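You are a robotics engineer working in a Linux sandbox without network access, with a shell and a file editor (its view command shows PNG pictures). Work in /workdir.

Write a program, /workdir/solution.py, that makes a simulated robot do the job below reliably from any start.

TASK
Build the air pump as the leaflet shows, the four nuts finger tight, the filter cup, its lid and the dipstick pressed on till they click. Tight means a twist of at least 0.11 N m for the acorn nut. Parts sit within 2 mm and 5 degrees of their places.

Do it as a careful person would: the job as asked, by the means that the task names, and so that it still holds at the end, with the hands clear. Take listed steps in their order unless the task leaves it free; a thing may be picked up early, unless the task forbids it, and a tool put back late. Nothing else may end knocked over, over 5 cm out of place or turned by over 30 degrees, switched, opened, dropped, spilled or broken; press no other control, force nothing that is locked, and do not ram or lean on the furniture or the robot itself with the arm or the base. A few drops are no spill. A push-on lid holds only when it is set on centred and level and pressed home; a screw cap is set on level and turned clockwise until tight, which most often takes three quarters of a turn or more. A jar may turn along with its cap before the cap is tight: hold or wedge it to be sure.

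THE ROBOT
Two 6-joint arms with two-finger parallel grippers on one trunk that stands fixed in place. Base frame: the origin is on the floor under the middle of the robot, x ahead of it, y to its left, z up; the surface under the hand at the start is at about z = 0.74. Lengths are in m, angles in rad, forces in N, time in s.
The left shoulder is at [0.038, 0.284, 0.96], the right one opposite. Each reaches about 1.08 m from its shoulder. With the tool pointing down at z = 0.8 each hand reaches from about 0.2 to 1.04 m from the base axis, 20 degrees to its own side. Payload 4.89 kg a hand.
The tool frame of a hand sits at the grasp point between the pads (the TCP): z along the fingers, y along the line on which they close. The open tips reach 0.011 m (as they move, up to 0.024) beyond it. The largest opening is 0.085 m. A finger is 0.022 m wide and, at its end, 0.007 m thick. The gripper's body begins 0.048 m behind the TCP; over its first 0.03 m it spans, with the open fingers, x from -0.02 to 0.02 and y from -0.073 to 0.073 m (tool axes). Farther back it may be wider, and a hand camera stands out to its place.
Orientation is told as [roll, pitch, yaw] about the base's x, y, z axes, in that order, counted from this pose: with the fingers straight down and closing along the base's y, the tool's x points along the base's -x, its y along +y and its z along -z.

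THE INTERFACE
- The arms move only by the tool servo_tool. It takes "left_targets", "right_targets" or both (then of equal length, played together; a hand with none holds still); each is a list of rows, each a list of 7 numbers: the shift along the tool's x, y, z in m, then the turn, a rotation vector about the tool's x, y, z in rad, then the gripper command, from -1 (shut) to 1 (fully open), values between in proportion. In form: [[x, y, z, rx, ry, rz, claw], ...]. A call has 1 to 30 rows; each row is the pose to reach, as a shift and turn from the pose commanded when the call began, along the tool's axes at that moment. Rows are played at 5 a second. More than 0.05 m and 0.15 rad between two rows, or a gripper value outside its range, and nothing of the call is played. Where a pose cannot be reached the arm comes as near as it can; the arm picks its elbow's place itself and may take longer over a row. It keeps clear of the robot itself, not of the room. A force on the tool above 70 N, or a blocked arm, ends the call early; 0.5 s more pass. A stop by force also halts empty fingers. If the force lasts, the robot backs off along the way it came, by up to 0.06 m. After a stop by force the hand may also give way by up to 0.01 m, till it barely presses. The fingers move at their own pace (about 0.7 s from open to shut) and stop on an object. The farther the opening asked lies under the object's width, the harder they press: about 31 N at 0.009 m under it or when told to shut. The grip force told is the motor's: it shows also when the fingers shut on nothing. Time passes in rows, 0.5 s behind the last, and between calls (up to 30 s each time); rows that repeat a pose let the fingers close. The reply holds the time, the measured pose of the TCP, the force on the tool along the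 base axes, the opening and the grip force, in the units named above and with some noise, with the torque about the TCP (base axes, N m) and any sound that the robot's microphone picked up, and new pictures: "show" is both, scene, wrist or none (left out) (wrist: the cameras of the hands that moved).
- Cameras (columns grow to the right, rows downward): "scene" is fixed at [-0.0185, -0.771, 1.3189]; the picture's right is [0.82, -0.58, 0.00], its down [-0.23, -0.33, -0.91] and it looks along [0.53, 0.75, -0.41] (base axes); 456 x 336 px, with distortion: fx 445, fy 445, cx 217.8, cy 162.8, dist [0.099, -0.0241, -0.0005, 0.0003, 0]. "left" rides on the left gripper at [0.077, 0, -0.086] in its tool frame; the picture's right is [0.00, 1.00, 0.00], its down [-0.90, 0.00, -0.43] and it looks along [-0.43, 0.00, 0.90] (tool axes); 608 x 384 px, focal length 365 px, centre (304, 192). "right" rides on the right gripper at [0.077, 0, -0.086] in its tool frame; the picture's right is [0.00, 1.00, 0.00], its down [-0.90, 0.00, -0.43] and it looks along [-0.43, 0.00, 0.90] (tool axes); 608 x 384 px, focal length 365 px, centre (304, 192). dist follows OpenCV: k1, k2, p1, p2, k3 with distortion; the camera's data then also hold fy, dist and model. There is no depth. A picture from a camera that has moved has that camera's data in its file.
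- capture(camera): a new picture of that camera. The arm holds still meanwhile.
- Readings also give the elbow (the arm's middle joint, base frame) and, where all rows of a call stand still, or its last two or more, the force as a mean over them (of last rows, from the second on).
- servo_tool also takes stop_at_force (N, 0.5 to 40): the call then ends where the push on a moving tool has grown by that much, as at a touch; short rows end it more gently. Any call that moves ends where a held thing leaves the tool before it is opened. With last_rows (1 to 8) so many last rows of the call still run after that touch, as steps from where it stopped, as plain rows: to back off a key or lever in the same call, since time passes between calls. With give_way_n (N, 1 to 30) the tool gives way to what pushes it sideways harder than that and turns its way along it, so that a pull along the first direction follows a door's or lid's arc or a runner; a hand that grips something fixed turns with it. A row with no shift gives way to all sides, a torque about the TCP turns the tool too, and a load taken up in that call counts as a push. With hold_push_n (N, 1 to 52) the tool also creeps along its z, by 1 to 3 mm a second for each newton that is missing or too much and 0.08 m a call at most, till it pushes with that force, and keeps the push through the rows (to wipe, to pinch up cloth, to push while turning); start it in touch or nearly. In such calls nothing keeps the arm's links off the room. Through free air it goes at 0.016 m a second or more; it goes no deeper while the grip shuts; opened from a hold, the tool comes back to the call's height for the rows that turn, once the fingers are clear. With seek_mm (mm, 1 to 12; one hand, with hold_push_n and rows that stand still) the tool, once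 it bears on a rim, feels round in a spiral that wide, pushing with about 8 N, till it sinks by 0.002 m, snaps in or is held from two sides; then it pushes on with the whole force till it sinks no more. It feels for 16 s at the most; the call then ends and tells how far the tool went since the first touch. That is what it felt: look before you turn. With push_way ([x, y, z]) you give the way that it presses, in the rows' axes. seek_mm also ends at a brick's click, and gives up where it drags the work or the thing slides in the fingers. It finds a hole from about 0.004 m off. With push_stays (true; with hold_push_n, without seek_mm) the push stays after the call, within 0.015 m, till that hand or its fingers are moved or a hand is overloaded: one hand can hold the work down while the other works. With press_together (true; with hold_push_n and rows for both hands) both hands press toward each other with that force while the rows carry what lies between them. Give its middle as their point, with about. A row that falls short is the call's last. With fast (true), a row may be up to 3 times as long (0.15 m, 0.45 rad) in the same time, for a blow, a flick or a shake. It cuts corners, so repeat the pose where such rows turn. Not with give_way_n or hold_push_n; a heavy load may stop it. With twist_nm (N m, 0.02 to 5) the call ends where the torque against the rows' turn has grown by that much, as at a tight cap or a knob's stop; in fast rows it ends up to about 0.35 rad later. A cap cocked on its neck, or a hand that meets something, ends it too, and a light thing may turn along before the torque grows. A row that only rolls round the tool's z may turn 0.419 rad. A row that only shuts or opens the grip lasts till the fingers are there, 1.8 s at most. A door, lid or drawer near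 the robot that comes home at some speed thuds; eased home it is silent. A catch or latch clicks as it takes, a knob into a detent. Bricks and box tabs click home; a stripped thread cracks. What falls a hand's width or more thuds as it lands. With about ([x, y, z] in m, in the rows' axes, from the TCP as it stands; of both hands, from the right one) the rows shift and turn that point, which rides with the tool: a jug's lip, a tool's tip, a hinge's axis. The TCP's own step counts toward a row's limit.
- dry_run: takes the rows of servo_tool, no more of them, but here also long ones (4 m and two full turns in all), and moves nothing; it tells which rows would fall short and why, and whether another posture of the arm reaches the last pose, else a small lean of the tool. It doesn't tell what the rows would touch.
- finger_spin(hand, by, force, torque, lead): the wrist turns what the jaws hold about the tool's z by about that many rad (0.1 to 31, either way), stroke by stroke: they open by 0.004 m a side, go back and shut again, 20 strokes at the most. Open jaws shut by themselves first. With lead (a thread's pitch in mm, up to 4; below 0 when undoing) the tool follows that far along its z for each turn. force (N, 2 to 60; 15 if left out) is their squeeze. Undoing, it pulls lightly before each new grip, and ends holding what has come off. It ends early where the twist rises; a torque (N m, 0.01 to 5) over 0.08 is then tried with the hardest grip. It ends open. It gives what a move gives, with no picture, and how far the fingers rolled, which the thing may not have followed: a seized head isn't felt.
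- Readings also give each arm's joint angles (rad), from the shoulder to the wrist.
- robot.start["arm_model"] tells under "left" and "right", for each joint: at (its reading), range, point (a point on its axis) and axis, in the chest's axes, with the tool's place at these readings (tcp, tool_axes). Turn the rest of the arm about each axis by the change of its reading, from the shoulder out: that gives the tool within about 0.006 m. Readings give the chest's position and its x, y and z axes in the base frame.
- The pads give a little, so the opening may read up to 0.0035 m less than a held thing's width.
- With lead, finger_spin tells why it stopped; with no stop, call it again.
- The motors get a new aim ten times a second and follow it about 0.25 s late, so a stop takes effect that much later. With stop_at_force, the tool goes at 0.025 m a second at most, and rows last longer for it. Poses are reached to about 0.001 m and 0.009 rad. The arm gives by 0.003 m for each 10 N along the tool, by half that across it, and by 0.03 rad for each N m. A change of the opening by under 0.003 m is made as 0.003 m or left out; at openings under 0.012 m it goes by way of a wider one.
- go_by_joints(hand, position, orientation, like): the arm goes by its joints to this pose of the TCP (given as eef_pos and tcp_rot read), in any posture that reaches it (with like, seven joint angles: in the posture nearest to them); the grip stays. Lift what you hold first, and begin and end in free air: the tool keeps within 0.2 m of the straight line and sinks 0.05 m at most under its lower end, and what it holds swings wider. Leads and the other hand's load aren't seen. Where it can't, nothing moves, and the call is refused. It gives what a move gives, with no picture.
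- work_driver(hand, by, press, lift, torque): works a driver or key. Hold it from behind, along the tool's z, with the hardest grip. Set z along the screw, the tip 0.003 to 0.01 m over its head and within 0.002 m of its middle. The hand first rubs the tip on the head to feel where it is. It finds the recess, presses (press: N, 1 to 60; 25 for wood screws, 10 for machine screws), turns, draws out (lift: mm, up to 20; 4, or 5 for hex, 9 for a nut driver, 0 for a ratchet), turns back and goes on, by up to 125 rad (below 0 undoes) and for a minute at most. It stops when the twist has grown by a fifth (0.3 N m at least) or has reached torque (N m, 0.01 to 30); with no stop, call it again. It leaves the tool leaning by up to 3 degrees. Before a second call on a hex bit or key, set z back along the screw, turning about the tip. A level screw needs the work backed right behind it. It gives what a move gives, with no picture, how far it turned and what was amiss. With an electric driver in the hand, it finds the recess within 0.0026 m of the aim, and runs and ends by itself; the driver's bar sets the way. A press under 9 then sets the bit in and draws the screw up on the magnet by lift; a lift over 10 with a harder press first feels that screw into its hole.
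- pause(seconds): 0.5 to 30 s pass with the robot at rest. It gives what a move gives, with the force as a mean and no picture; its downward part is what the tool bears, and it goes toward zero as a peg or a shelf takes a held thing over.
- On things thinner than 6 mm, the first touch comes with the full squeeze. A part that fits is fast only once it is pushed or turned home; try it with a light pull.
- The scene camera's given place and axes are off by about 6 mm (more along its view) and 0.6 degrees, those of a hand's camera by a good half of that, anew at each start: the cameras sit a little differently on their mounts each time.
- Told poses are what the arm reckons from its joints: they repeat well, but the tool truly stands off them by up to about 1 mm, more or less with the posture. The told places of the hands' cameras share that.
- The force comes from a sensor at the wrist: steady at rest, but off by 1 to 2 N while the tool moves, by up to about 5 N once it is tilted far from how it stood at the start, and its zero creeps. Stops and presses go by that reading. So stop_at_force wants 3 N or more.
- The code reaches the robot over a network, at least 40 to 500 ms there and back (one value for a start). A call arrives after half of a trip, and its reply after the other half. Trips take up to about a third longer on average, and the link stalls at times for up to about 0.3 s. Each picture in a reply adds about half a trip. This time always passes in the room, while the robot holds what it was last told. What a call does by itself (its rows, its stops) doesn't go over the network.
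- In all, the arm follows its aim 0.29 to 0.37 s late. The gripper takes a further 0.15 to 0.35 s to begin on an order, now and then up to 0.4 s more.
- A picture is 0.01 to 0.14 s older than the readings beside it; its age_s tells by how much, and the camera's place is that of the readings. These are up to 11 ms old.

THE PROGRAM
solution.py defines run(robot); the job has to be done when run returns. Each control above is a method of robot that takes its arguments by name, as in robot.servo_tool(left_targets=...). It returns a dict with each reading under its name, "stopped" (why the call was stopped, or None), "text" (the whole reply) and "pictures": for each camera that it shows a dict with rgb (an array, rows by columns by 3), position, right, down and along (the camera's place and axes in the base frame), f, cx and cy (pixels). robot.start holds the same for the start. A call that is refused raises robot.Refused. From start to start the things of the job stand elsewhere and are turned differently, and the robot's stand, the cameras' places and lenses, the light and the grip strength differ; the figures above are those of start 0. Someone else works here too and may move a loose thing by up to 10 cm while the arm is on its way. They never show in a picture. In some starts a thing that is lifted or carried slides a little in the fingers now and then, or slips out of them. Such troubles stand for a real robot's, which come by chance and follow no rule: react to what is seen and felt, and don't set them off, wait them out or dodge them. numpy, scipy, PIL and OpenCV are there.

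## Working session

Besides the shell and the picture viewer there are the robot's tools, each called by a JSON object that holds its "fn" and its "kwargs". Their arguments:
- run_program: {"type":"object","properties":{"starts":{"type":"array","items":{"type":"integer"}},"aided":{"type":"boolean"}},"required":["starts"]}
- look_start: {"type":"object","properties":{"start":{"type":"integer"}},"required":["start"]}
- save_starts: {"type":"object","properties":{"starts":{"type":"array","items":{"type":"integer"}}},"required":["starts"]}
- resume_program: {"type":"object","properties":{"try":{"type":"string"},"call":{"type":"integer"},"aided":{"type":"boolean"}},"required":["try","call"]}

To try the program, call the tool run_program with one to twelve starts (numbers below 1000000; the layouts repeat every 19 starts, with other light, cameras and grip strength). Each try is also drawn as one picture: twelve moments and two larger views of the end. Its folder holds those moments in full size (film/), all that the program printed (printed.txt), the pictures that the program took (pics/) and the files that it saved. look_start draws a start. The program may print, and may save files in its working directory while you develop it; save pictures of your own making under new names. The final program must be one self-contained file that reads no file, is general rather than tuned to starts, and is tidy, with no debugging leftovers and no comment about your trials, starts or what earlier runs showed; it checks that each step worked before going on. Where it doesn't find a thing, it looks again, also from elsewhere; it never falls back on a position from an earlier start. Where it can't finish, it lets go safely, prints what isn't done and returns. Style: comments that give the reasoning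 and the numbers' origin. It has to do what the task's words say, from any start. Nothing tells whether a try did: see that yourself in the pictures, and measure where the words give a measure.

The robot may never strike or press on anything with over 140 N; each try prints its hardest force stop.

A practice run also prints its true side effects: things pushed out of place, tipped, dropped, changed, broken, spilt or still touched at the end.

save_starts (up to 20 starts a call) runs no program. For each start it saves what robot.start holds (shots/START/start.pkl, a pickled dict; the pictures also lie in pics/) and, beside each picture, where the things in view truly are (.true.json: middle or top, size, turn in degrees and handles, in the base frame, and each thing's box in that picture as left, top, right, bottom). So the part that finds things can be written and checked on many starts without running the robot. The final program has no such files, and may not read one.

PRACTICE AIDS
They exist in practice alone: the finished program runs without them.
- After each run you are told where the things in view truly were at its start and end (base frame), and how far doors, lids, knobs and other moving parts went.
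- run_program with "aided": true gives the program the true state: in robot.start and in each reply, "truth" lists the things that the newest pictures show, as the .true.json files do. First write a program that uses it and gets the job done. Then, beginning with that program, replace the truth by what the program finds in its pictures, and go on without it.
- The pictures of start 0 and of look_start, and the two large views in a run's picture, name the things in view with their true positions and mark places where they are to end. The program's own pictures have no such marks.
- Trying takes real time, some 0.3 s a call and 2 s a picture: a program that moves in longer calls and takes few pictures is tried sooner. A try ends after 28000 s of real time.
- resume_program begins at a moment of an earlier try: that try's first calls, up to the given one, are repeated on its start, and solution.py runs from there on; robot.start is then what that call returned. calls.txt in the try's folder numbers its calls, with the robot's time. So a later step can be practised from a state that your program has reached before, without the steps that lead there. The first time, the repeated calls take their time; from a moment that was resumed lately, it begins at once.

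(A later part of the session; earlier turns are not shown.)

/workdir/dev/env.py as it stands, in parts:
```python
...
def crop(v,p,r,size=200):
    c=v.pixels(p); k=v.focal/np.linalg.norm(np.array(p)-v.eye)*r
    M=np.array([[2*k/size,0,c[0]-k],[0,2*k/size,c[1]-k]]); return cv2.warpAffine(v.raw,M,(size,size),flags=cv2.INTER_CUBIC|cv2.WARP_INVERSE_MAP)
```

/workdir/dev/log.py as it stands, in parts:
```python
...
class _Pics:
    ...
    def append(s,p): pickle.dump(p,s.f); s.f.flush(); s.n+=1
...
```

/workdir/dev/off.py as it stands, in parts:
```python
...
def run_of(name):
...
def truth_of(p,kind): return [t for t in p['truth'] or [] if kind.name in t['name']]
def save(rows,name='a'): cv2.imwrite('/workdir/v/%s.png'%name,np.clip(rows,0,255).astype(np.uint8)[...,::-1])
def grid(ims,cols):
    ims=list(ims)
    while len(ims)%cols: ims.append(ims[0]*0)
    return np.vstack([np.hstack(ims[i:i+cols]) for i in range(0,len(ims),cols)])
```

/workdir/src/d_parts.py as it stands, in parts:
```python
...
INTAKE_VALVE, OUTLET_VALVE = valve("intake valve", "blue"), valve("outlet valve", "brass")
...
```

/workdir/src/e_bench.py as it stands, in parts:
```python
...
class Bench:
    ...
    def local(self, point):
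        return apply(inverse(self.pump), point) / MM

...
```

{"fn": "run_program", "kwargs": {"starts": [221,240,211,212,213,214,215,259], "aided": true}}

```text
start 221: the program ran to its end; ended at 305 s after 107 calls; force stops 0; side effects: none; picture: runs/030_start221/film.png
truly, at the start (base frame, m): base gasket middle [0.83, 0.427, 0.762], turned -90.0 degrees; copper gasket middle [0.735, 0.542, 0.762], turned -90.0 degrees; head gasket middle [0.837, 0.535, 0.762], turned -94.0 degrees; valve plate middle [0.746, 0.437, 0.765], turned -76.0 degrees; finned cylinder middle [0.683, 0.188, 0.77], turned -97.0 degrees; intake valve middle [0.669, 0.098, 0.748], turned 58.0 degrees; outlet valve middle [0.782, 0.347, 0.748], turned -71.0 degrees; cylinder head middle [0.669, 0.655, 0.756], turned 36.0 degrees; stud washer middle [0.835, 0.035, 0.76], turned -90.0 degrees; stud washer middle [0.835, -0.015, 0.76], turned -90.0 degrees; stud washer middle [0.835, -0.065, 0.76], turned -90.0 degrees; filter element middle [0.886, 0.19, 0.751], turned -45.0 degrees; acorn nut middle [0.882, 0.302, 0.747], turned 114.0 degrees; acorn nut middle [0.638, 0.322, 0.747], turned 81.0 degrees; acorn nut middle [0.618, 0.146, 0.747], turned -117.0 degrees; acorn nut middle [0.851, -0.2, 0.747], turned -22.0 degrees
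truly, at the end (base frame, m): base gasket middle [0.83, 0.427, 0.762], turned -90.0 degrees; copper gasket middle [0.735, 0.542, 0.762], turned -90.0 degrees; head gasket middle [0.837, 0.535, 0.762], turned -94.0 degrees; valve plate middle [0.746, 0.437, 0.765], turned -76.0 degrees; finned cylinder middle [0.683, 0.188, 0.77], turned -97.0 degrees; intake valve middle [0.669, 0.098, 0.748], turned 58.0 degrees; outlet valve middle [0.782, 0.347, 0.748], turned -71.0 degrees; cylinder head middle [0.669, 0.655, 0.756], turned 36.0 degrees; stud washer middle [0.835, 0.085, 0.76], turned -90.0 degrees; stud washer middle [0.835, 0.035, 0.76], turned -90.0 degrees; stud washer middle [0.835, -0.015, 0.76], turned -90.0 degrees; acorn nut middle [0.882, 0.302, 0.747], turned 114.0 degrees; acorn nut middle [0.638, 0.322, 0.747], turned 81.0 degrees; acorn nut middle [0.851, -0.2, 0.747], turned -22.0 degrees; oil dipstick middle [0.738, 0.23, 0.789], turned -167.0 degrees
The pump is built.

start 240: the program ran to its end; ended at 310 s after 106 calls; force stops 0; side effects: none; picture: runs/030_start240/film.png
truly, at the start (base frame, m): base gasket middle [0.83, 0.427, 0.762], turned -90.0 degrees; copper gasket middle [0.735, 0.542, 0.762], turned -90.0 degrees; head gasket middle [0.836, 0.535, 0.762], turned -94.0 degrees; valve plate middle [0.746, 0.437, 0.765], turned -76.0 degrees; finned cylinder middle [0.683, 0.189, 0.77], turned -97.0 degrees; intake valve middle [0.669, 0.098, 0.748], turned 58.0 degrees; outlet valve middle [0.782, 0.347, 0.748], turned -71.0 degrees; cylinder head middle [0.668, 0.655, 0.756], turned 36.0 degrees; stud washer middle [0.835, 0.085, 0.76], turned -90.0 degrees; stud washer middle [0.835, 0.035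, 0.76], turned -90.0 degrees; stud washer middle [0.835, -0.015, 0.76], turned -90.0 degrees; stud washer middle [0.835, -0.065, 0.76], turned -90.0 degrees; filter element middle [0.886, 0.19, 0.751], turned -45.0 degrees; acorn nut middle [0.882, 0.302, 0.747], turned 114.0 degrees; acorn nut middle [0.638, 0.323, 0.747], turned 81.0 degrees; acorn nut middle [0.618, 0.147, 0.747], turned -117.0 degrees
truly, at the end (base frame, m): base gasket middle [0.83, 0.427, 0.762], turned -90.0 degrees; valve plate middle [0.746, 0.437, 0.765], turned -76.0 degrees; finned cylinder middle [0.683, 0.189, 0.77], turned -97.0 degrees; intake valve middle [0.669, 0.098, 0.748], turned 58.0 degrees; outlet valve middle [0.782, 0.347, 0.748], turned -71.0 degrees; stud washer middle [0.835, 0.085, 0.76], turned -90.0 degrees; stud washer middle [0.835, 0.035, 0.76], turned -90.0 degrees; stud washer middle [0.835, -0.015, 0.76], turned -90.0 degrees; stud washer middle [0.835, -0.065, 0.76], turned -90.0 degrees; acorn nut middle [0.882, 0.302, 0.747], turned 114.0 degrees; acorn nut middle [0.618, 0.147, 0.747], turned -117.0 degrees; acorn nut middle [0.851, -0.199, 0.747], turned -22.0 degrees; filter cup middle [0.661, -0.05, 0.749], turned 104.0 degrees; filter lid middle [0.664, -0.151, 0.754], turned 105.0 degrees; oil dipstick middle [0.738, 0.23, 0.789], turned -169.0 degrees
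The pump is built.

start 211: the program ran to its end; ended at 647 s after 284 calls; force stops 0; side effects: none; picture: runs/030_start211/film.png
truly, at the start (base frame, m): base gasket middle [0.536, 0.235, 0.762], turned -89.0 degrees; copper gasket middle [0.45, 0.344, 0.762], turned -86.0 degrees; head gasket middle [0.529, 0.342, 0.762], turned -90.0 degrees; valve plate middle [0.439, 0.233, 0.765], turned -85.0 degrees; finned cylinder middle [0.391, -0.105, 0.77], turned 91.0 degrees; intake valve middle [0.558, -0.056, 0.748], turned -170.0 degrees; outlet valve middle [0.408, 0.052, 0.748], turned -69.0 degrees; cylinder head middle [0.309, 0.368, 0.756], turned 156.0 degrees; stud washer middle [0.535, -0.115, 0.76], turned -90.0 degrees; stud washer middle [0.535, -0.165, 0.76], turned -90.0 degrees; stud washer middle [0.535, -0.215, 0.76], turned -90.0 degrees; stud washer middle [0.535, -0.265, 0.76], turned -90.0 degrees; filter element middle [0.39, -0.199, 0.751], turned 46.0 degrees; acorn nut middle [0.439, 0.112, 0.747], turned -48.0 degrees; acorn nut middle [0.327, 0.1, 0.747], turned -31.0 degrees; acorn nut middle [0.356, 0.032, 0.747], turned 13.0 degrees
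truly, at the end (base frame, m): base gasket middle [0.49, 0.03, 0.826], turned -90.0 degrees; copper gasket middle [0.491, 0.029, 0.887], turned -90.0 degrees; head gasket middle [0.49, 0.03, 0.897], turned -90.0 degrees; valve plate middle [0.49, 0.03, 0.892], turned -90.0 degrees; finned cylinder middle [0.49, 0.03, 0.856], turned 90.0 degrees; cylinder head middle [0.49, 0.021, 0.914], turned -90.0 degrees; stud washer middle [0.535, -0.165, 0.76], turned -90.0 degrees; stud washer middle [0.535, -0.215, 0.76], turned -90.0 degrees; stud washer middle [0.535, -0.265, 0.76], turned -90.0 degrees; filter element middle [0.39, -0.199, 0.751], turned 46.0 degrees; acorn nut middle [0.327, 0.1, 0.747], turned -31.0 degrees; acorn nut middle [0.356, 0.032, 0.747], turned 13.0 degrees; acorn nut middle [0.514, -0.382, 0.747], turned -118.0 degrees; filter cup middle [0.575, -0.41, 0.749], turned -166.0 degrees; filter lid middle [0.415, -0.372, 0.754], turned -16.0 degrees; oil dipstick middle [0.46, -0.127, 0.75], turned 121.0 degrees
Trying again: let fall.
Trying again: let fall.
Trying again: let fall.
Trying again: the intake valve is not where it was.
Trying again: let fall.
Trying again: let fall.
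Stopped: stop.
Not fitted: washer, acorn nut, filter cup, filter element, filter lid, dipstick.

start 212: the program ran to its end; ended at 533 s after 194 calls; force stops 0; side effects: none; picture: runs/030_start212/film.png
truly, at the start (base frame, m): base gasket middle [0.631, 0.234, 0.762], turned -89.0 degrees; copper gasket middle [0.542, 0.335, 0.762], turned -79.0 degrees; head gasket middle [0.625, 0.335, 0.762], turned -87.0 degrees; valve plate middle [0.554, 0.221, 0.764], turned -95.0 degrees; finned cylinder middle [0.467, 0.021, 0.77], turned -155.0 degrees; intake valve middle [0.484, -0.058, 0.748], turned 44.0 degrees; outlet valve middle [0.475, -0.117, 0.748], turned 56.0 degrees; cylinder head middle [0.418, 0.302, 0.756], turned -112.0 degrees; stud washer middle [0.635, -0.115, 0.76], turned -90.0 degrees; stud washer middle [0.635, -0.165, 0.76], turned -90.0 degrees; stud washer middle [0.635, -0.215, 0.76], turned -90.0 degrees; stud washer middle [0.635, -0.265, 0.76], turned -90.0 degrees; filter element middle [0.582, -0.169, 0.751], turned -69.0 degrees; acorn nut middle [0.588, -0.08, 0.747], turned 90.0 degrees; acorn nut middle [0.6, -0.244, 0.747], turned -8.0 degrees; acorn nut middle [0.569, -0.309, 0.747], turned 83.0 degrees
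truly, at the end (base frame, m): base gasket middle [0.59, 0.03, 0.826], turned -90.0 degrees; copper gasket middle [0.589, 0.029, 0.887], turned -90.0 degrees; head gasket middle [0.625, 0.335, 0.762], turned -87.0 degrees; valve plate middle [0.62, 0.173, 0.758], turned 55.0 degrees; finned cylinder middle [0.59, 0.03, 0.856], turned -90.0 degrees; intake valve middle [0.484, -0.058, 0.748], turned 44.0 degrees; outlet valve middle [0.475, -0.117, 0.748], turned 56.0 degrees; cylinder head middle [0.418, 0.302, 0.756], turned -112.0 degrees; stud washer middle [0.635, -0.165, 0.76], turned -90.0 degrees; stud washer middle [0.635, -0.215, 0.76], turned -90.0 degrees; stud washer middle [0.635, -0.265, 0.76], turned -90.0 degrees; filter element middle [0.582, -0.169, 0.751], turned -69.0 degrees; acorn nut middle [0.588, -0.08, 0.747], turned 90.0 degrees; acorn nut middle [0.6, -0.244, 0.747], turned -8.0 degrees; acorn nut middle [0.569, -0.309, 0.747], turned 83.0 degrees; acorn nut middle [0.555, -0.26, 0.747], turned 151.0 degrees
Trying again: let fall.
Trying again: let fall.
Trying again: let fall.
Trying again: the left hand has no free way.
Trying again: the valve plate is not where it was.
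solution.py:1486: RuntimeWarning: invalid value encountered in arccos
  leans = np.arccos(np.minimum(1, -tools[:, 2, 2].clip(-1)))
Stopped: there is no way to grip the valve plate where it lies.
Not fitted: valve plate, intake valve, outlet valve, head gasket, cylinder head, washer, acorn nut, filter cup, filter element, filter lid, dipstick.

start 213: the program ran to its end; ended at 819 s after 326 calls; force stops 3, the hardest at 99 N; side effects: none; picture: runs/030_start213/film.png
truly, at the start (base frame, m): base gasket middle [0.482, 0.181, 0.762], turned -86.0 degrees; copper gasket middle [0.394, 0.3, 0.762], turned -85.0 degrees; head gasket middle [0.481, 0.295, 0.762], turned -86.0 degrees; valve plate middle [0.386, 0.17, 0.765], turned -95.0 degrees; finned cylinder middle [0.291, 0.276, 0.77], turned -115.0 degrees; intake valve middle [0.395, -0.129, 0.748], turned 156.0 degrees; outlet valve middle [0.4, -0.179, 0.748], turned -44.0 degrees; cylinder head middle [0.306, -0.019, 0.756], turned -45.0 degrees; stud washer middle [0.485, -0.165, 0.76], turned -90.0 degrees; stud washer middle [0.485, -0.215, 0.76], turned -90.0 degrees; stud washer middle [0.485, -0.265, 0.76], turned -90.0 degrees; stud washer middle [0.485, -0.315, 0.76], turned -90.0 degrees; filter element middle [0.443, -0.118, 0.751], turned 106.0 degrees; acorn nut middle [0.409, -0.267, 0.747], turned -10.0 degrees; acorn nut middle [0.347, -0.402, 0.747], turned -27.0 degrees; acorn nut middle [0.247, -0.132, 0.747], turned 6.0 degrees
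truly, at the end (base frame, m): base gasket middle [0.44, -0.02, 0.826], turned -91.0 degrees; head gasket middle [0.44, -0.02, 0.897], turned -90.0 degrees; valve plate middle [0.44, -0.02, 0.892], turned -91.0 degrees; finned cylinder middle [0.44, -0.02, 0.856], turned -91.0 degrees; intake valve middle [0.44, -0.009, 0.896], turned -156.0 degrees; cylinder head middle [0.431, -0.023, 0.95], turned -89.0 degrees; stud washer middle [0.485, -0.165, 0.76], turned -90.0 degrees; stud washer middle [0.485, -0.215, 0.76], turned -90.0 degrees; stud washer middle [0.485, -0.265, 0.76], turned -90.0 degrees; stud washer middle [0.485, -0.315, 0.76], turned -90.0 degrees; filter element middle [0.443, -0.121, 0.751], turned 106.0 degrees; acorn nut middle [0.347, -0.402, 0.747], turned -27.0 degrees; acorn nut middle [0.549, -0.178, 0.747], turned 126.0 degrees; oil dipstick middle [0.548, -0.3, 0.75], turned 149.0 degrees; rotor vane middle [0.36, -0.685, 0.762], turned 0.0 degrees; rotor vane middle [0.36, -0.721, 0.762], turned 0.0 degrees
Trying again: let fall.
Trying again: let fall.
Trying again: let fall.
Trying again: the left hand was stopped: stopped in row 9 (left hand): the force on the tool passed its limit at 99 N (the readings are from after the stop); the commanded pose is now the measured one.
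Trying again: the left hand fell short.
Trying again: the right hand was stopped: stopped in row 13 (right hand): the force on the tool passed its limit at 88 N (the readings are from after the stop); the commanded pose is now the measured one.
Trying again: the right hand fell short.
Trying again: the right hand has no free way.
Trying again: the right hand was stopped: stopped in row 10 (right hand): the force on the tool passed its limit at 92 N (the readings are from after the stop); the commanded pose is now the measured one.
Trying again: the right hand fell short.
Trying again: let fall.
Trying again: let fall.
Stopped: there is no way to grip the cylinder head where it lies.
Not fitted: cylinder head, washer, acorn nut, filter cup, filter element, filter lid, dipstick.

start 214: the program ran to its end; ended at 868 s after 346 calls; force stops 0; side effects: none; picture: runs/030_start214/film.png
truly, at the start (base frame, m): base gasket middle [0.533, 0.271, 0.762], turned -90.0 degrees; copper gasket middle [0.439, 0.396, 0.762], turned -90.0 degrees; head gasket middle [0.537, 0.392, 0.762], turned -92.0 degrees; valve plate middle [0.437, 0.282, 0.765], turned -87.0 degrees; finned cylinder middle [0.306, 0.163, 0.77], turned -171.0 degrees; intake valve middle [0.583, -0.113, 0.748], turned -121.0 degrees; outlet valve middle [0.367, -0.215, 0.748], turned 93.0 degrees; cylinder head middle [0.335, 0.385, 0.756], turned -55.0 degrees; stud washer middle [0.535, -0.065, 0.76], turned -90.0 degrees; stud washer middle [0.535, -0.115, 0.76], turned -90.0 degrees; stud washer middle [0.535, -0.165, 0.76], turned -90.0 degrees; stud washer middle [0.535, -0.215, 0.76], turned -90.0 degrees; filter element middle [0.469, -0.196, 0.751], turned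 -33.0 degrees; acorn nut middle [0.442, 0.173, 0.747], turned -168.0 degrees; acorn nut middle [0.616, 0.169, 0.747], turned -136.0 degrees; acorn nut middle [0.372, -0.15, 0.747], turned 108.0 degrees
truly, at the end (base frame, m): head gasket middle [0.49, 0.079, 0.897], turned -90.0 degrees; valve plate middle [0.491, 0.079, 0.892], turned 90.0 degrees; finned cylinder middle [0.49, 0.08, 0.856], turned -90.0 degrees; cylinder head middle [0.49, 0.071, 0.914], turned -90.0 degrees; stud washer middle [0.535, -0.065, 0.76], turned -90.0 degrees; stud washer middle [0.535, -0.115, 0.76], turned -90.0 degrees; stud washer middle [0.535, -0.165, 0.76], turned -90.0 degrees; stud washer middle [0.535, -0.215, 0.76], turned -90.0 degrees; filter element middle [0.469, -0.196, 0.751], turned -33.0 degrees; acorn nut middle [0.417, -0.141, 0.747], turned -135.0 degrees; filter lid middle [0.354, 0.031, 0.754], turned -11.0 degrees; oil dipstick middle [0.301, -0.085, 0.75], turned 51.0 degrees; rotor vane middle [0.41, -0.621, 0.762], turned 0.0 degrees; rotor vane middle [0.41, -0.585, 0.762], turned 0.0 degrees; cylinder liner middle [0.53, -0.735, 0.758], turned -50.0 degrees; end plate middle [0.53, -0.62, 0.747], turned -115.0 degrees
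Trying again: let fall.
Trying again: let fall.
Trying again: the copper gasket is not where it was.
Trying again: the fingers did not close on the copper gasket.
Trying again: the fingers did not close on the copper gasket.
Trying again: the copper gasket is not where it was.
Trying again: let fall.
Stopped: stop.
Not fitted: washer, acorn nut, filter cup, filter element, filter lid, dipstick.

start 215: the program ran to its end; ended at 599 s after 310 calls; force stops 0; side effects: none; picture: runs/030_start215/film.png
truly, at the start (base frame, m): base gasket middle [0.63, 0.227, 0.762], turned -90.0 degrees; copper gasket middle [0.554, 0.334, 0.761], turned -93.0 degrees; head gasket middle [0.63, 0.342, 0.762], turned -90.0 degrees; valve plate middle [0.537, 0.221, 0.765], turned -97.0 degrees; finned cylinder middle [0.428, 0.049, 0.77], turned -74.0 degrees; intake valve middle [0.702, -0.145, 0.748], turned 45.0 degrees; outlet valve middle [0.513, 0.034, 0.748], turned 68.0 degrees; cylinder head middle [0.435, 0.224, 0.756], turned -122.0 degrees; stud washer middle [0.635, -0.115, 0.76], turned -90.0 degrees; stud washer middle [0.635, -0.165, 0.76], turned -90.0 degrees; stud washer middle [0.635, -0.215, 0.76], turned -90.0 degrees; stud washer middle [0.635, -0.265, 0.76], turned -90.0 degrees; filter element middle [0.566, -0.265, 0.751], turned -3.0 degrees; acorn nut middle [0.595, 0.109, 0.747], turned 73.0 degrees; acorn nut middle [0.389, -0.071, 0.747], turned 12.0 degrees; acorn nut middle [0.523, -0.107, 0.747], turned 87.0 degrees
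truly, at the end (base frame, m): base gasket middle [0.59, 0.029, 0.826], turned -90.0 degrees; head gasket middle [0.63, 0.342, 0.762], turned -90.0 degrees; valve plate middle [0.59, 0.029, 0.892], turned -90.0 degrees; finned cylinder middle [0.59, 0.03, 0.856], turned -90.0 degrees; intake valve middle [0.577, -0.078, 0.748], turned -44.0 degrees; outlet valve middle [0.513, 0.034, 0.748], turned 68.0 degrees; cylinder head middle [0.435, 0.224, 0.756], turned -122.0 degrees; stud washer middle [0.635, -0.115, 0.76], turned -90.0 degrees; stud washer middle [0.635, -0.165, 0.76], turned -90.0 degrees; stud washer middle [0.635, -0.215, 0.76], turned -90.0 degrees; stud washer middle [0.635, -0.265, 0.76], turned -90.0 degrees; filter element middle [0.566, -0.265, 0.751], turned -3.0 degrees; acorn nut middle [0.389, -0.071, 0.747], turned 12.0 degrees; acorn nut middle [0.523, -0.107, 0.747], turned 87.0 degrees; acorn nut middle [0.46, -0.077, 0.747], turned -138.0 degrees; filter cup middle [0.553, -0.158, 0.749], turned 179.0 degrees
Trying again: let fall.
Trying again: let fall.
Trying again: let fall.
Trying again: the fingers did not close on the intake valve.
Trying again: the intake valve is not where it was.
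Trying again: let fall.
Trying again: the left hand fell short.
Trying again: the left hand has no free way.
Trying again: the left hand fell short.
Trying again: the left hand fell short.
Trying again: the left hand fell short.
Trying again: the left hand fell short.
Trying again: the left hand fell short.
Trying again: the left hand fell short.
Trying again: the left hand fell short.
Trying again: the left hand fell short.
Trying again: the left hand fell short.
Trying again: the left hand fell short.
Trying again: the left hand fell short.
Trying again: the left hand fell short.
Trying again: the left hand fell short.
Trying again: the left hand fell short.
Trying again: the left hand fell short.
Trying again: the left hand fell short.
Trying again: the left hand fell short.
Trying again: the left hand fell short.
Trying again: the left hand fell short.
Trying again: the left hand fell short.
Trying again: the left hand fell short.
Trying again: the left hand fell short.
Trying again: the left hand fell short.
Trying again: the left hand fell short.
Trying again: the left hand fell short.
Stopped: the intake valve could not be fitted.
Not fitted: intake valve, outlet valve, head gasket, cylinder head, washer, acorn nut, filter cup, filter element, filter lid, dipstick.
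The hands stay where they are: the left hand has no free way.

start 259: the program ran to its end; ended at 328 s after 104 calls; force stops 0; side effects: none; picture: runs/030_start259/film.png
truly, at the start (base frame, m): base gasket middle [0.83, 0.427, 0.762], turned -90.0 degrees; copper gasket middle [0.735, 0.542, 0.762], turned -90.0 degrees; head gasket middle [0.836, 0.535, 0.762], turned -94.0 degrees; valve plate middle [0.746, 0.437, 0.765], turned -76.0 degrees; finned cylinder middle [0.683, 0.189, 0.77], turned -97.0 degrees; intake valve middle [0.669, 0.098, 0.748], turned 58.0 degrees; outlet valve middle [0.782, 0.347, 0.748], turned -71.0 degrees; cylinder head middle [0.668, 0.655, 0.756], turned 36.0 degrees; stud washer middle [0.835, 0.085, 0.76], turned -90.0 degrees; stud washer middle [0.835, 0.035, 0.76], turned -90.0 degrees; stud washer middle [0.835, -0.015, 0.76], turned -90.0 degrees; stud washer middle [0.835, -0.065, 0.76], turned -90.0 degrees; filter element middle [0.886, 0.19, 0.751], turned -45.0 degrees; acorn nut middle [0.882, 0.302, 0.747], turned 114.0 degrees; acorn nut middle [0.638, 0.323, 0.747], turned 81.0 degrees; acorn nut middle [0.618, 0.147, 0.747], turned -117.0 degrees
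truly, at the end (base frame, m): base gasket middle [0.83, 0.427, 0.762], turned -90.0 degrees; copper gasket middle [0.735, 0.542, 0.762], turned -90.0 degrees; head gasket middle [0.836, 0.535, 0.762], turned -94.0 degrees; valve plate middle [0.746, 0.437, 0.765], turned -76.0 degrees; finned cylinder middle [0.683, 0.189, 0.77], turned -97.0 degrees; intake valve middle [0.669, 0.098, 0.748], turned 58.0 degrees; outlet valve middle [0.782, 0.347, 0.748], turned -71.0 degrees; cylinder head middle [0.668, 0.655, 0.756], turned 36.0 degrees; stud washer middle [0.835, 0.085, 0.76], turned -90.0 degrees; stud washer middle [0.835, 0.035, 0.76], turned -90.0 degrees; stud washer middle [0.835, -0.015, 0.76], turned -90.0 degrees; stud washer middle [0.835, -0.065, 0.76], turned -90.0 degrees; filter element middle [0.886, 0.19, 0.751], turned -45.0 degrees; acorn nut middle [0.882, 0.302, 0.747], turned 114.0 degrees; acorn nut middle [0.638, 0.323, 0.747], turned 81.0 degrees; acorn nut middle [0.618, 0.147, 0.747], turned -117.0 degrees
The pump is built.
```

```bash
cd /workdir; cat dev/lg.sh; grep -n -E "DROPPING|LEAN|=====|  !" runs/030_start213/log.txt | cut -c1-220 | head -60
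```

```text
#!/bin/bash
# lg.sh RUN FROMTIME TOTIME [maxlines]
awk -v a=$2 -v b=$3 '$1+0>=a && $1+0<=b' /workdir/runs/$1/log.txt | grep -v "settle\|recover ok\| ease \|  ! [a-z]* Mishap the [a-z]* hand was" | sed 's/stopped=stopped in//; s/; the commanded pose is now the measured one//; s/[a-z]* joints allow[^|]*//; s/heard=None rolled=None//; s/  */ /g; s/\[ /[/g' | cut -c1-${5:-170} | head -${4:-60}
3:  108.7 ===== base gasket calls 40
12:  142.6 DROPPING at [ -0.1 149.9 101.2] yaw-0 tilt0.0 6 of 17
35:  209.9 ===== finned cylinder calls 84
50:  247.0 ===== copper gasket calls 101
59:  267.7 DROPPING at [-31.  186.8  62. ] yaw2 tilt0.1 5 of 20
82:  324.5 ===== valve plate calls 138
97:  357.8 ===== intake valve calls 155
106:  377.6 DROPPING at [-84.5 -73.4 103.2] yaw-30 tilt0.0 9 of 20
120:  400.6   ! settle Mishap the left hand was stopped: stopped in row 9 (left hand): the force on the tool passed its limit at 99 N (the readings are from after the stop); the commanded pose is now the measured one
123:  404.8   ! recover Mishap the left hand fell short
132:  437.9   ! settle Mishap the right hand was stopped: stopped in row 13 (right hand): the force on the tool passed its limit at 88 N (the readings are from after the stop); the commanded pose is now the measured one
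135:  441.7   ! recover Mishap the right hand fell short
148:  525.8   ! settle Mishap the right hand was stopped: stopped in row 10 (right hand): the force on the tool passed its limit at 92 N (the readings are from after the stop); the commanded pose is now the measured one
151:  529.6   ! recover Mishap the right hand fell short
173:  593.6 ===== outlet valve calls 240
189:  630.7 ===== head gasket calls 258
198:  654.6 DROPPING at [ -0.1 189.9  74.7] yaw-0 tilt0.0 7 of 19
221:  713.7 ===== cylinder head calls 298
230:  734.6 DROPPING at [-16.    5.7 208.7] yaw-0 tilt0.0 19 of 21
245:  782.0   ! install Failed there is no way to grip the cylinder head where it lies
```

```bash
cd /workdir && dev/lg.sh 030_start213 377 560 60 200; echo; dev/lg.sh 030_start213 730 830 30 200
```

```text
 377.6 DROPPING at [-84.5 -73.4 103.2] yaw-30 tilt0.0 9 of 20
 378.9 grip ask 28.8 gap 28.9 force 0 
 381.6 grip ask 6.7 gap 7.4 force 0 
 384.2 grip ask 13.4 gap 13.7 force 0 
 385.4 trace from [-84.4 -76.3 133.4]
 389.6 recognise #[41] intake valve [-103.5 -97.3 0. ] yaw0 tilt0.0 0.78 err[-0.3 -0.4 -0.1] tilt180 
 389.6 trace False 
 389.6 choose left straight=True cost 1.9 open 29 pick [-103.5 -97.3 30.4] side180 lean0 place [0.2 11.5 182.4] side180 lean0 
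 393.6 update #42 [-102.6 -97.3 0. ] yaw0 tilt0.0 score 0.75 err[0.5 -0.4 -0.1] tilt180 
 393.6 choose left straight=True cost 1.9 open 29 pick [-102.6 -97.3 30.4] side165 lean0 place [0.2 11.5 182.4] side180 lean0 
 397.9 update #43 [-103.4 -97.1 15.7] yaw178 tilt175.4 score 0.93 err[0.4 -0.4 -0.1] tilt180 
 400.6 note left row 9 (left hand): the force on the tool passed its limit at 99 N (the readings are from after the stop) at [-103.9 -99.6 53.6] gap 28.5 
 403.6 grip ask 34.9 gap 34.7 force 0 
 404.8 ! recover Mishap the left hand fell short
 407.3 grip ask 40.3 gap 39.8 force 0 
 408.5 choose right straight=False cost 10.5 open 23 pick [-89.4 -101.3 24.7] side164 lean49 place [-100.9 -283.8 23.6] side110 lean36 [2.7s]
 428.2 update #44 [-102.6 -96.5 0. ] yaw1 tilt0.0 score 0.79 err[0.5 0.4 -0.1] tilt180 
 428.2 choose right straight=True cost 1.7 open 29 pick [-102.6 -96.5 30.4] side-149 lean0 place [0.2 11.5 182.4] side180 lean0 
 434.4 update #45 [-102.9 -96.9 15.6] yaw180 tilt178.2 score 0.89 err[0.5 0.1 -0.2] tilt180 
 437.9 note right row 13 (right hand): the force on the tool passed its limit at 88 N (the readings are from after the stop) at [-105. -95.9 38.7] gap 28.9 
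 440.5 grip ask 34.9 gap 34.7 force 0 
 441.7 ! recover Mishap the right hand fell short
 444.0 grip ask 40.3 gap 40.2 force 0 
 445.2 choose NONE [-102.9 -96.9 15.6] yaw180 tilt178.2 [89.2s]
 477.8 grip ask 46.6 gap 46.4 force 0 
 478.9 choose NONE [-102.9 -96.9 15.6] yaw180 tilt178.2 [82.3s]
 516.9 update #46 [-101.8 -94.7 0. ] yaw-5 tilt0.0 score 0.76 err[0.4 0.2 -0.1] tilt180 
 516.9 choose right straight=True cost 1.7 open 29 pick [-101.8 -94.7 30.4] side175 lean0 place [0.2 11.5 182.4] side180 lean0 
 522.9 update #47 [-101.8 -94.5 15.8] yaw178 tilt178.0 score 0.89 err[0.5 0.3 -0. ] tilt180 
 525.8 note right row 10 (right hand): the force on the tool passed its limit at 92 N (the readings are from after the stop) at [-102.6 -93.7 49.9] gap 29.3 
 528.4 grip ask 34.5 gap 34.3 force 0 
 529.6 ! recover Mishap the right hand fell short
 534.5 grip ask 39.9 gap 40.2 force 0 
 535.6 choose right straight=False cost 8.0 open 29 pick [-89.2 -102.4 24.1] side148 lean52 place [-100.9 -283.8 23.6] side110 lean36 [2.8s]
 542.6 update #48 [-101.8 -94.9 0. ] yaw-7 tilt0.0 score 0.76 err[0.3 0. -0.1] tilt180 
 542.6 choose right straight=True cost 1.9 open 29 pick [-103.8 -97.5 30.2] side-127 lean9 place [0.2 8.2 182.2] side-90 lean9 
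 549.0 update #49 [-101.4 -94.3 0.5] yaw-7 tilt0.0 score 0.65 err[0.8 0.6 0.4] tilt180 
 554.6 feel False by 13.0 -> [-102.6 -97.1 30.8] F[0.2 0.2 0.4] 
 556.0 grip ask 6.7 gap 17.2 force 23 

 734.6 DROPPING at [-16. 5.7 208.7] yaw-0 tilt0.0 19 of 21
 736.2 grip ask 70.1 gap 71.0 force 0 
 738.8 grip ask 48.0 gap 47.6 force 0 
 741.3 grip ask 53.6 gap 53.4 force 0 
 742.2 trace from [-16. 5.7 234.4]
 758.6 seen_on #68 False seat:err[9.2 -5.4 -35.9] tilt23 
 763.8 recognise #[69] cylinder head [-15. 5.6 193.3] yaw1 tilt21.6 0.80 err[0.4 0.3 -1.3] tilt23 [5.0s]
 763.8 trace False [5.5s]
 763.8 choose NONE [-15. 5.6 193.3] yaw1 tilt21.6 [10.4s]
 782.0 update #70 [-15.3 5.7 194.2] yaw1 tilt22.2 score 0.78 err[0.2 0.2 -0.5] tilt23 [2.3s]
 782.0 choose NONE [-15.3 5.7 194.2] yaw1 tilt22.2 [13.2s]
 782.0 choose NONE [-15.3 5.7 194.2] yaw1 tilt22.2 [14.6s]
 782.0 choose NONE [-15.3 5.7 194.2] yaw1 tilt22.2 [9.1s]
 782.0 ! install Failed there is no way to grip the cylinder head where it lies
 819.0 end, cpu 351 calls 326 pics 71
```

```bash
cd /workdir && grep -n -E "DROPPING|LEAN|=====" runs/030_start212/log.txt | cut -c1-120; T=$(grep "DROPPING" runs/030_start212/log.txt | tail -1 | awk '{print $1}'); dev/lg.sh 030_start212 $T 900 40 220; echo; grep -n -E "DROPPING|LEAN|=====" runs/030_start215/log.txt | cut -c1-120;  T=$(grep "DROPPING" runs/030_start215/log.txt | tail -1 | awk '{print $1}'); dev/lg.sh 030_start215 $T 900 40 200
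```

```text
3:  105.2 ===== base gasket calls 40
12:  141.6 DROPPING at [ 41.7 204.5 185.6] yaw1 tilt0.1 4 of 14
36:  207.2 ===== finned cylinder calls 84
51:  251.9 ===== copper gasket calls 105
60:  278.6 DROPPING at [ 57.6 138.3 148.3] yaw0 tilt0.0 13 of 22
84:  335.9 ===== valve plate calls 145
93:  359.3 DROPPING at [-11.   12.6 224.1] yaw-180 tilt0.0 17 of 20
 359.3 DROPPING at [-11. 12.6 224.1] yaw-180 tilt0.0 17 of 20
 361.0 note left stopped=None heard=thud rolled=None at [-11.9 12. 230.8] gap 85.1 
 361.0 grip ask 85.0 gap 85.1 force 0 
 363.6 grip ask 72.0 gap 72.4 force 0 
 366.2 grip ask 78.4 gap 78.4 force 0 
 367.2 trace from [-11.9 12. 230.8]
 384.2 seen_on #39 False seat:err[-30.6 -142.3 134.4] tilt163 
 396.7 recognise #[41] valve plate [169.1 -51. 12. ] yaw-180 tilt180.0 0.45 err[138.6 -192.9 -9.6] tilt163 [1.5s]
 396.7 trace False [5.8s]
 396.7 choose NONE [169.1 -51. 12. ] yaw-180 tilt180.0 [3.0s]
 406.1 update #42 [168.8 -52.2 0. ] yaw0 tilt0.0 score 0.43 err[138.2 -194.1 -13.6] tilt163 [2.1s]
 406.1 choose NONE [168.8 -52.2 0. ] yaw0 tilt0.0 [2.6s]
 406.1 choose NONE [168.8 -52.2 0. ] yaw0 tilt0.0 [3.1s]
 406.1 choose left rough straight=False cost 9.1 open 80 pick [168.8 -52.7 21. ] side100 lean27 place [-154.8 0.5 21. ] side-108 lean27 [3.4s]
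 421.2 grip ask 87.2 gap 85.1 force 0 
 422.4 choose NONE [168.8 -52.2 0. ] yaw0 tilt0.0 [4.0s]
 429.3 update #43 [169. -51.8 0. ] yaw0 tilt0.0 score 0.44 err[138.4 -193.7 -13.6] tilt163 [2.6s]
 429.3 choose NONE [169. -51.8 0. ] yaw0 tilt0.0 [2.8s]
 429.3 choose NONE [169. -51.8 0. ] yaw0 tilt0.0 [4.7s]
 429.3 choose left rough straight=False cost 11.8 open 64 pick [169. -50. 21.9] side-90 lean36 place [-154.2 1.6 21.9] side-118 lean36 [3.9s]
 462.9 ! update Mishap the valve plate is not where it was
 471.3 grip ask 70.4 gap 70.3 force 0 
 472.5 trace from [168.8 -52.2 4. ]
 477.4 recognise #[45] valve plate [169. -51.6 11.2] yaw-180 tilt176.1 0.47 err[138.3 -193.4 -10.4] tilt163 [2.9s]
 477.4 trace False [3.2s]
 477.4 choose NONE [169. -51.6 11.2] yaw-180 tilt176.1 [3.4s]
 491.9 update #46 [168.8 -51.4 12. ] yaw180 tilt180.0 score 0.38 err[138.3 -193.3 -9.6] tilt163 [4.5s]
 491.9 choose NONE [168.8 -51.4 12. ] yaw180 tilt180.0 [2.5s]
 491.9 choose NONE [168.8 -51.4 12. ] yaw180 tilt180.0 [6.2s]
 491.9 choose NONE [168.8 -51.4 12. ] yaw180 tilt180.0 [39.1s]
 491.9 ! install Failed there is no way to grip the valve plate where it lies
 532.8 end, cpu 147 calls 194 pics 47

3:  107.0 ===== base gasket calls 40
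12:  145.0 DROPPING at [  0.3 149.9 191.4] yaw0 tilt0.0 8 of 17
36:  209.7 ===== finned cylinder calls 82
51:  248.1 ===== copper gasket calls 102
60:  269.6 DROPPING at [-45.4 194.5  58.6] yaw-1 tilt11.3 5 of 22
96:  351.7 ===== valve plate calls 157
105:  369.6 DROPPING at [-57.3 138.6  43.1] yaw-180 tilt0.0 5 of 17
128:  416.8 ===== intake valve calls 191
152:  475.0 DROPPING at [  -0.3 -138.2   65. ] yaw15 tilt0.0 7 of 19
165:  506.0 LEAN ['the left wrist leant on something, up to 7 N'] left [  -5.  -118.9   44.7] side-87 lean50
 475.0 DROPPING at [-0.3 -138.2 65. ] yaw15 tilt0.0 7 of 19
 476.4 grip ask 28.8 gap 28.3 force 0 
 478.9 grip ask 6.7 gap 7.3 force 0 
 481.5 grip ask 13.3 gap 13.3 force 0 
 482.7 trace from [-0.5 -138.1 95.1]
 486.5 recognise #[50] intake valve [-7.7 -109.4 0. ] yaw0 tilt0.0 0.76 err[-0.2 0.5 -0.9] tilt180 
 486.5 trace False 
 486.5 choose left straight=True cost 1.9 open 29 pick [-7.8 -112.7 30.2] side-90 lean9 place [0.1 8.4 183.2] side-90 lean9 [1.9s]
 492.8 update #51 [-7.2 -109.9 0. ] yaw0 tilt0.0 score 0.71 err[0.3 -0.1 -0.9] tilt180 
 492.8 choose left straight=True cost 2.0 open 29 pick [-6.4 -113.1 30.2] side-75 lean9 place [0.1 8.4 183.2] side-90 lean9 [1.9s]
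 503.5 update #52 [-8. -109. 16.3] yaw-176 tilt175.1 score 0.81 err[-0. 0.4 -0.3] tilt180 
 506.0 LEAN ['the left wrist leant on something, up to 7 N'] left [-5. -118.9 44.7] side-87 lean50
 509.5 grip ask 35.7 gap 36.0 force 0 
 510.9 choose right straight=False cost 8.3 open 29 pick [-0. -121.1 25.3] side125 lean49 place [-109.9 -246.4 23.6] side150 lean36 [4.0s]
 517.8 grip ask 41.7 gap 41.6 force 0 
 519.0 ! recover Mishap the left hand fell short
 521.6 grip ask 47.6 gap 47.6 force 0 
 522.8 ! recover Mishap the left hand fell short
 525.2 grip ask 53.6 gap 53.6 force 0 
 526.4 ! recover Mishap the left hand fell short
 529.0 grip ask 59.6 gap 59.5 force 0 
 530.1 ! recover Mishap the left hand fell short
 532.8 grip ask 65.5 gap 65.5 force 0 
 533.7 ! recover Mishap the left hand fell short
 536.3 grip ask 71.5 gap 71.1 force 0 
 537.3 ! recover Mishap the left hand fell short
 539.9 grip ask 77.7 gap 78.4 force 0 
 540.9 ! recover Mishap the left hand fell short
 543.5 grip ask 84.4 gap 84.3 force 0 
 544.4 ! recover Mishap the left hand fell short
 546.6 grip ask 90.3 gap 84.3 force 0 
 547.6 ! recover Mishap the left hand fell short
 549.8 grip ask 90.3 gap 84.3 force 0 
 550.8 ! recover Mishap the left hand fell short
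 552.9 grip ask 90.3 gap 84.3 force 0 
 553.9 ! recover Mishap the left hand fell short
 556.1 grip ask 90.3 gap 84.3 force 0 
 557.1 ! recover Mishap the left hand fell short
 559.3 grip ask 90.3 gap 84.3 force 0 
 560.3 ! recover Mishap the left hand fell short
```

```bash
cd /workdir/dev && cat > t73.py <<'EOF'
from off import *
ims=[]
for run,ns in (('030_start213',(39,40,41,42,43,44)),('030_start215',(44,45,46,47,50,51)),('030_start211',range(44,50))):
    b,P,V=run_of(run)
    for n in ns:
        T=truth_of(P[n],INTAKE_VALVE); print(run,n,P[n]['tag'],[(t['tilt'],b.local(t['centre']).round()) for t in T])
        ims.append(crop(V[n],np.array(T[0]['centre']),.02,200) if T else np.zeros((200,200,3)))
save(grid(ims,6))
EOF
OMP_NUM_THREADS=1 python3 t73.py; cd ..; grep -n "intake valve\|DROPP" runs/030_start211/log.txt | cut -c1-200;  dev/lg.sh 030_start215 416 475 30 200
```

```text
030_start213 39 fetch [(0, array([ -45., -109.,    8.]))]
030_start213 40 take [(0, array([ -45., -109.,    8.]))]
030_start213 41 search [(180, array([-103.,  -97.,    8.]))]
030_start213 42 fetch [(180, array([-103.,  -97.,    8.]))]
030_start213 43 take [(180, array([-103.,  -97.,    8.]))]
030_start213 44 fetch [(180, array([-103.,  -97.,    8.]))]
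030_start215 44 seen_on [(0, array([ 111., -175.,    9.]))]
030_start215 45 fetch [(0, array([ 111., -175.,    9.]))]
030_start215 46 take [(0, array([ 111., -175.,    9.]))]
030_start215 47 fetch [(0, array([  96., -123.,    9.]))]
030_start215 50 search [(180, array([  -8., -110.,    9.]))]
030_start215 51 fetch [(180, array([  -8., -110.,    9.]))]
030_start211 44 seen_on [(0, array([  0.,  11., 159.]))]
030_start211 45 fetch [(0, array([  0.,  11., 159.]))]
030_start211 46 take [(0, array([  0.,  11., 159.]))]
030_start211 47 search [(0, array([  0.,  11., 159.]))]
030_start211 48 fetch [(0, array([  0.,  11., 159.]))]
030_start211 49 take [(0, array([  0.,  11., 159.]))]
12:  141.4 DROPPING at [  0.1   0.  222.4] yaw-0 tilt0.0 17 of 18
46:  225.4 DROPPING at [-40.6 313.1  45.8] yaw4 tilt0.1 1 of 24
78:  296.6 DROPPING at [-57.6 138.5 222.5] yaw-0 tilt0.0 11 of 17
102:  350.6 ===== intake valve calls 155
106:  367.2   ! update Mishap the intake valve is not where it was
137:  458.0 DROPPING at [-70.8  55.2  46.6] yaw-63 tilt2.1 12 of 28
170:  533.0 DROPPING at [-73.  175.4  44.5] yaw-0 tilt0.0 8 of 21
 416.8 seen_on #44 off [0.1 0.1 -0.1] tilt 0.9 seat:err[0.4 0.9 -0.8] tilt0 
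 416.8 ===== intake valve calls 191
 416.8 choose left straight=True cost 1.9 open 29 pick [108.6 -177.3 30.2] side45 lean9 place [0.1 8.4 183.2] side90 lean9 [1.5s]
 424.5 update #45 [111.4 -174.8 0. ] yaw0 tilt0.0 score 0.82 err[0. 0.2 -0.9] tilt0 
 424.5 choose left straight=True cost 2.2 open 29 pick [110.5 -171.6 30.2] side105 lean9 place [0.1 8.4 183.2] side-90 lean9 [1.6s]
 431.7 update #46 [111. -174.5 -0.3] yaw0 tilt0.0 score 0.81 err[-0.4 0.5 -1.2] tilt0 
 434.5 feel False by 13.0 -> [110.2 -171.5 30.1] F[0.4 0.8 -0.2] 
 436.0 grip ask 6.7 gap 7.7 force 0 
 438.6 grip ask 13.7 gap 13.6 force 0 
 439.8 choose left straight=True cost 1.9 open 29 pick [108.6 -176.8 29.9] side45 lean9 place [0.1 8.4 183.2] side90 lean9 [1.6s]
 446.2 ! update Mishap the intake valve is not where it was
 448.9 grip ask 19.6 gap 19.6 force 0 
 450.1 choose left straight=True cost 1.8 open 29 pick [97.2 -122.6 30.4] side165 lean0 place [0.1 11.7 182.4] side-180 lean0 [1.8s]
 455.3 update #48 [97.1 -122.2 0. ] yaw0 tilt0.0 score 0.85 err[0.6 0.8 -0.9] tilt0 
 455.3 choose left straight=True cost 1.8 open 29 pick [97.1 -122.2 30.4] side165 lean0 place [0.1 11.7 182.4] side-180 lean0 [1.8s]
 463.2 update #49 [96.6 -122.4 -0.2] yaw0 tilt0.0 score 0.81 err[0.1 0.6 -1.2] tilt0 
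 467.9 feel False by 12.7 -> [96.7 -122.6 29.7] F[0.7 0.5 0.4] 
 469.3 grip ask 6.7 gap 16.8 force 26 
 470.2 bring at [0.4 11.7 198.1] side-180 lean0 [2.5s]
 475.0 DROPPING at [-0.3 -138.2 65. ] yaw15 tilt0.0 7 of 19
```

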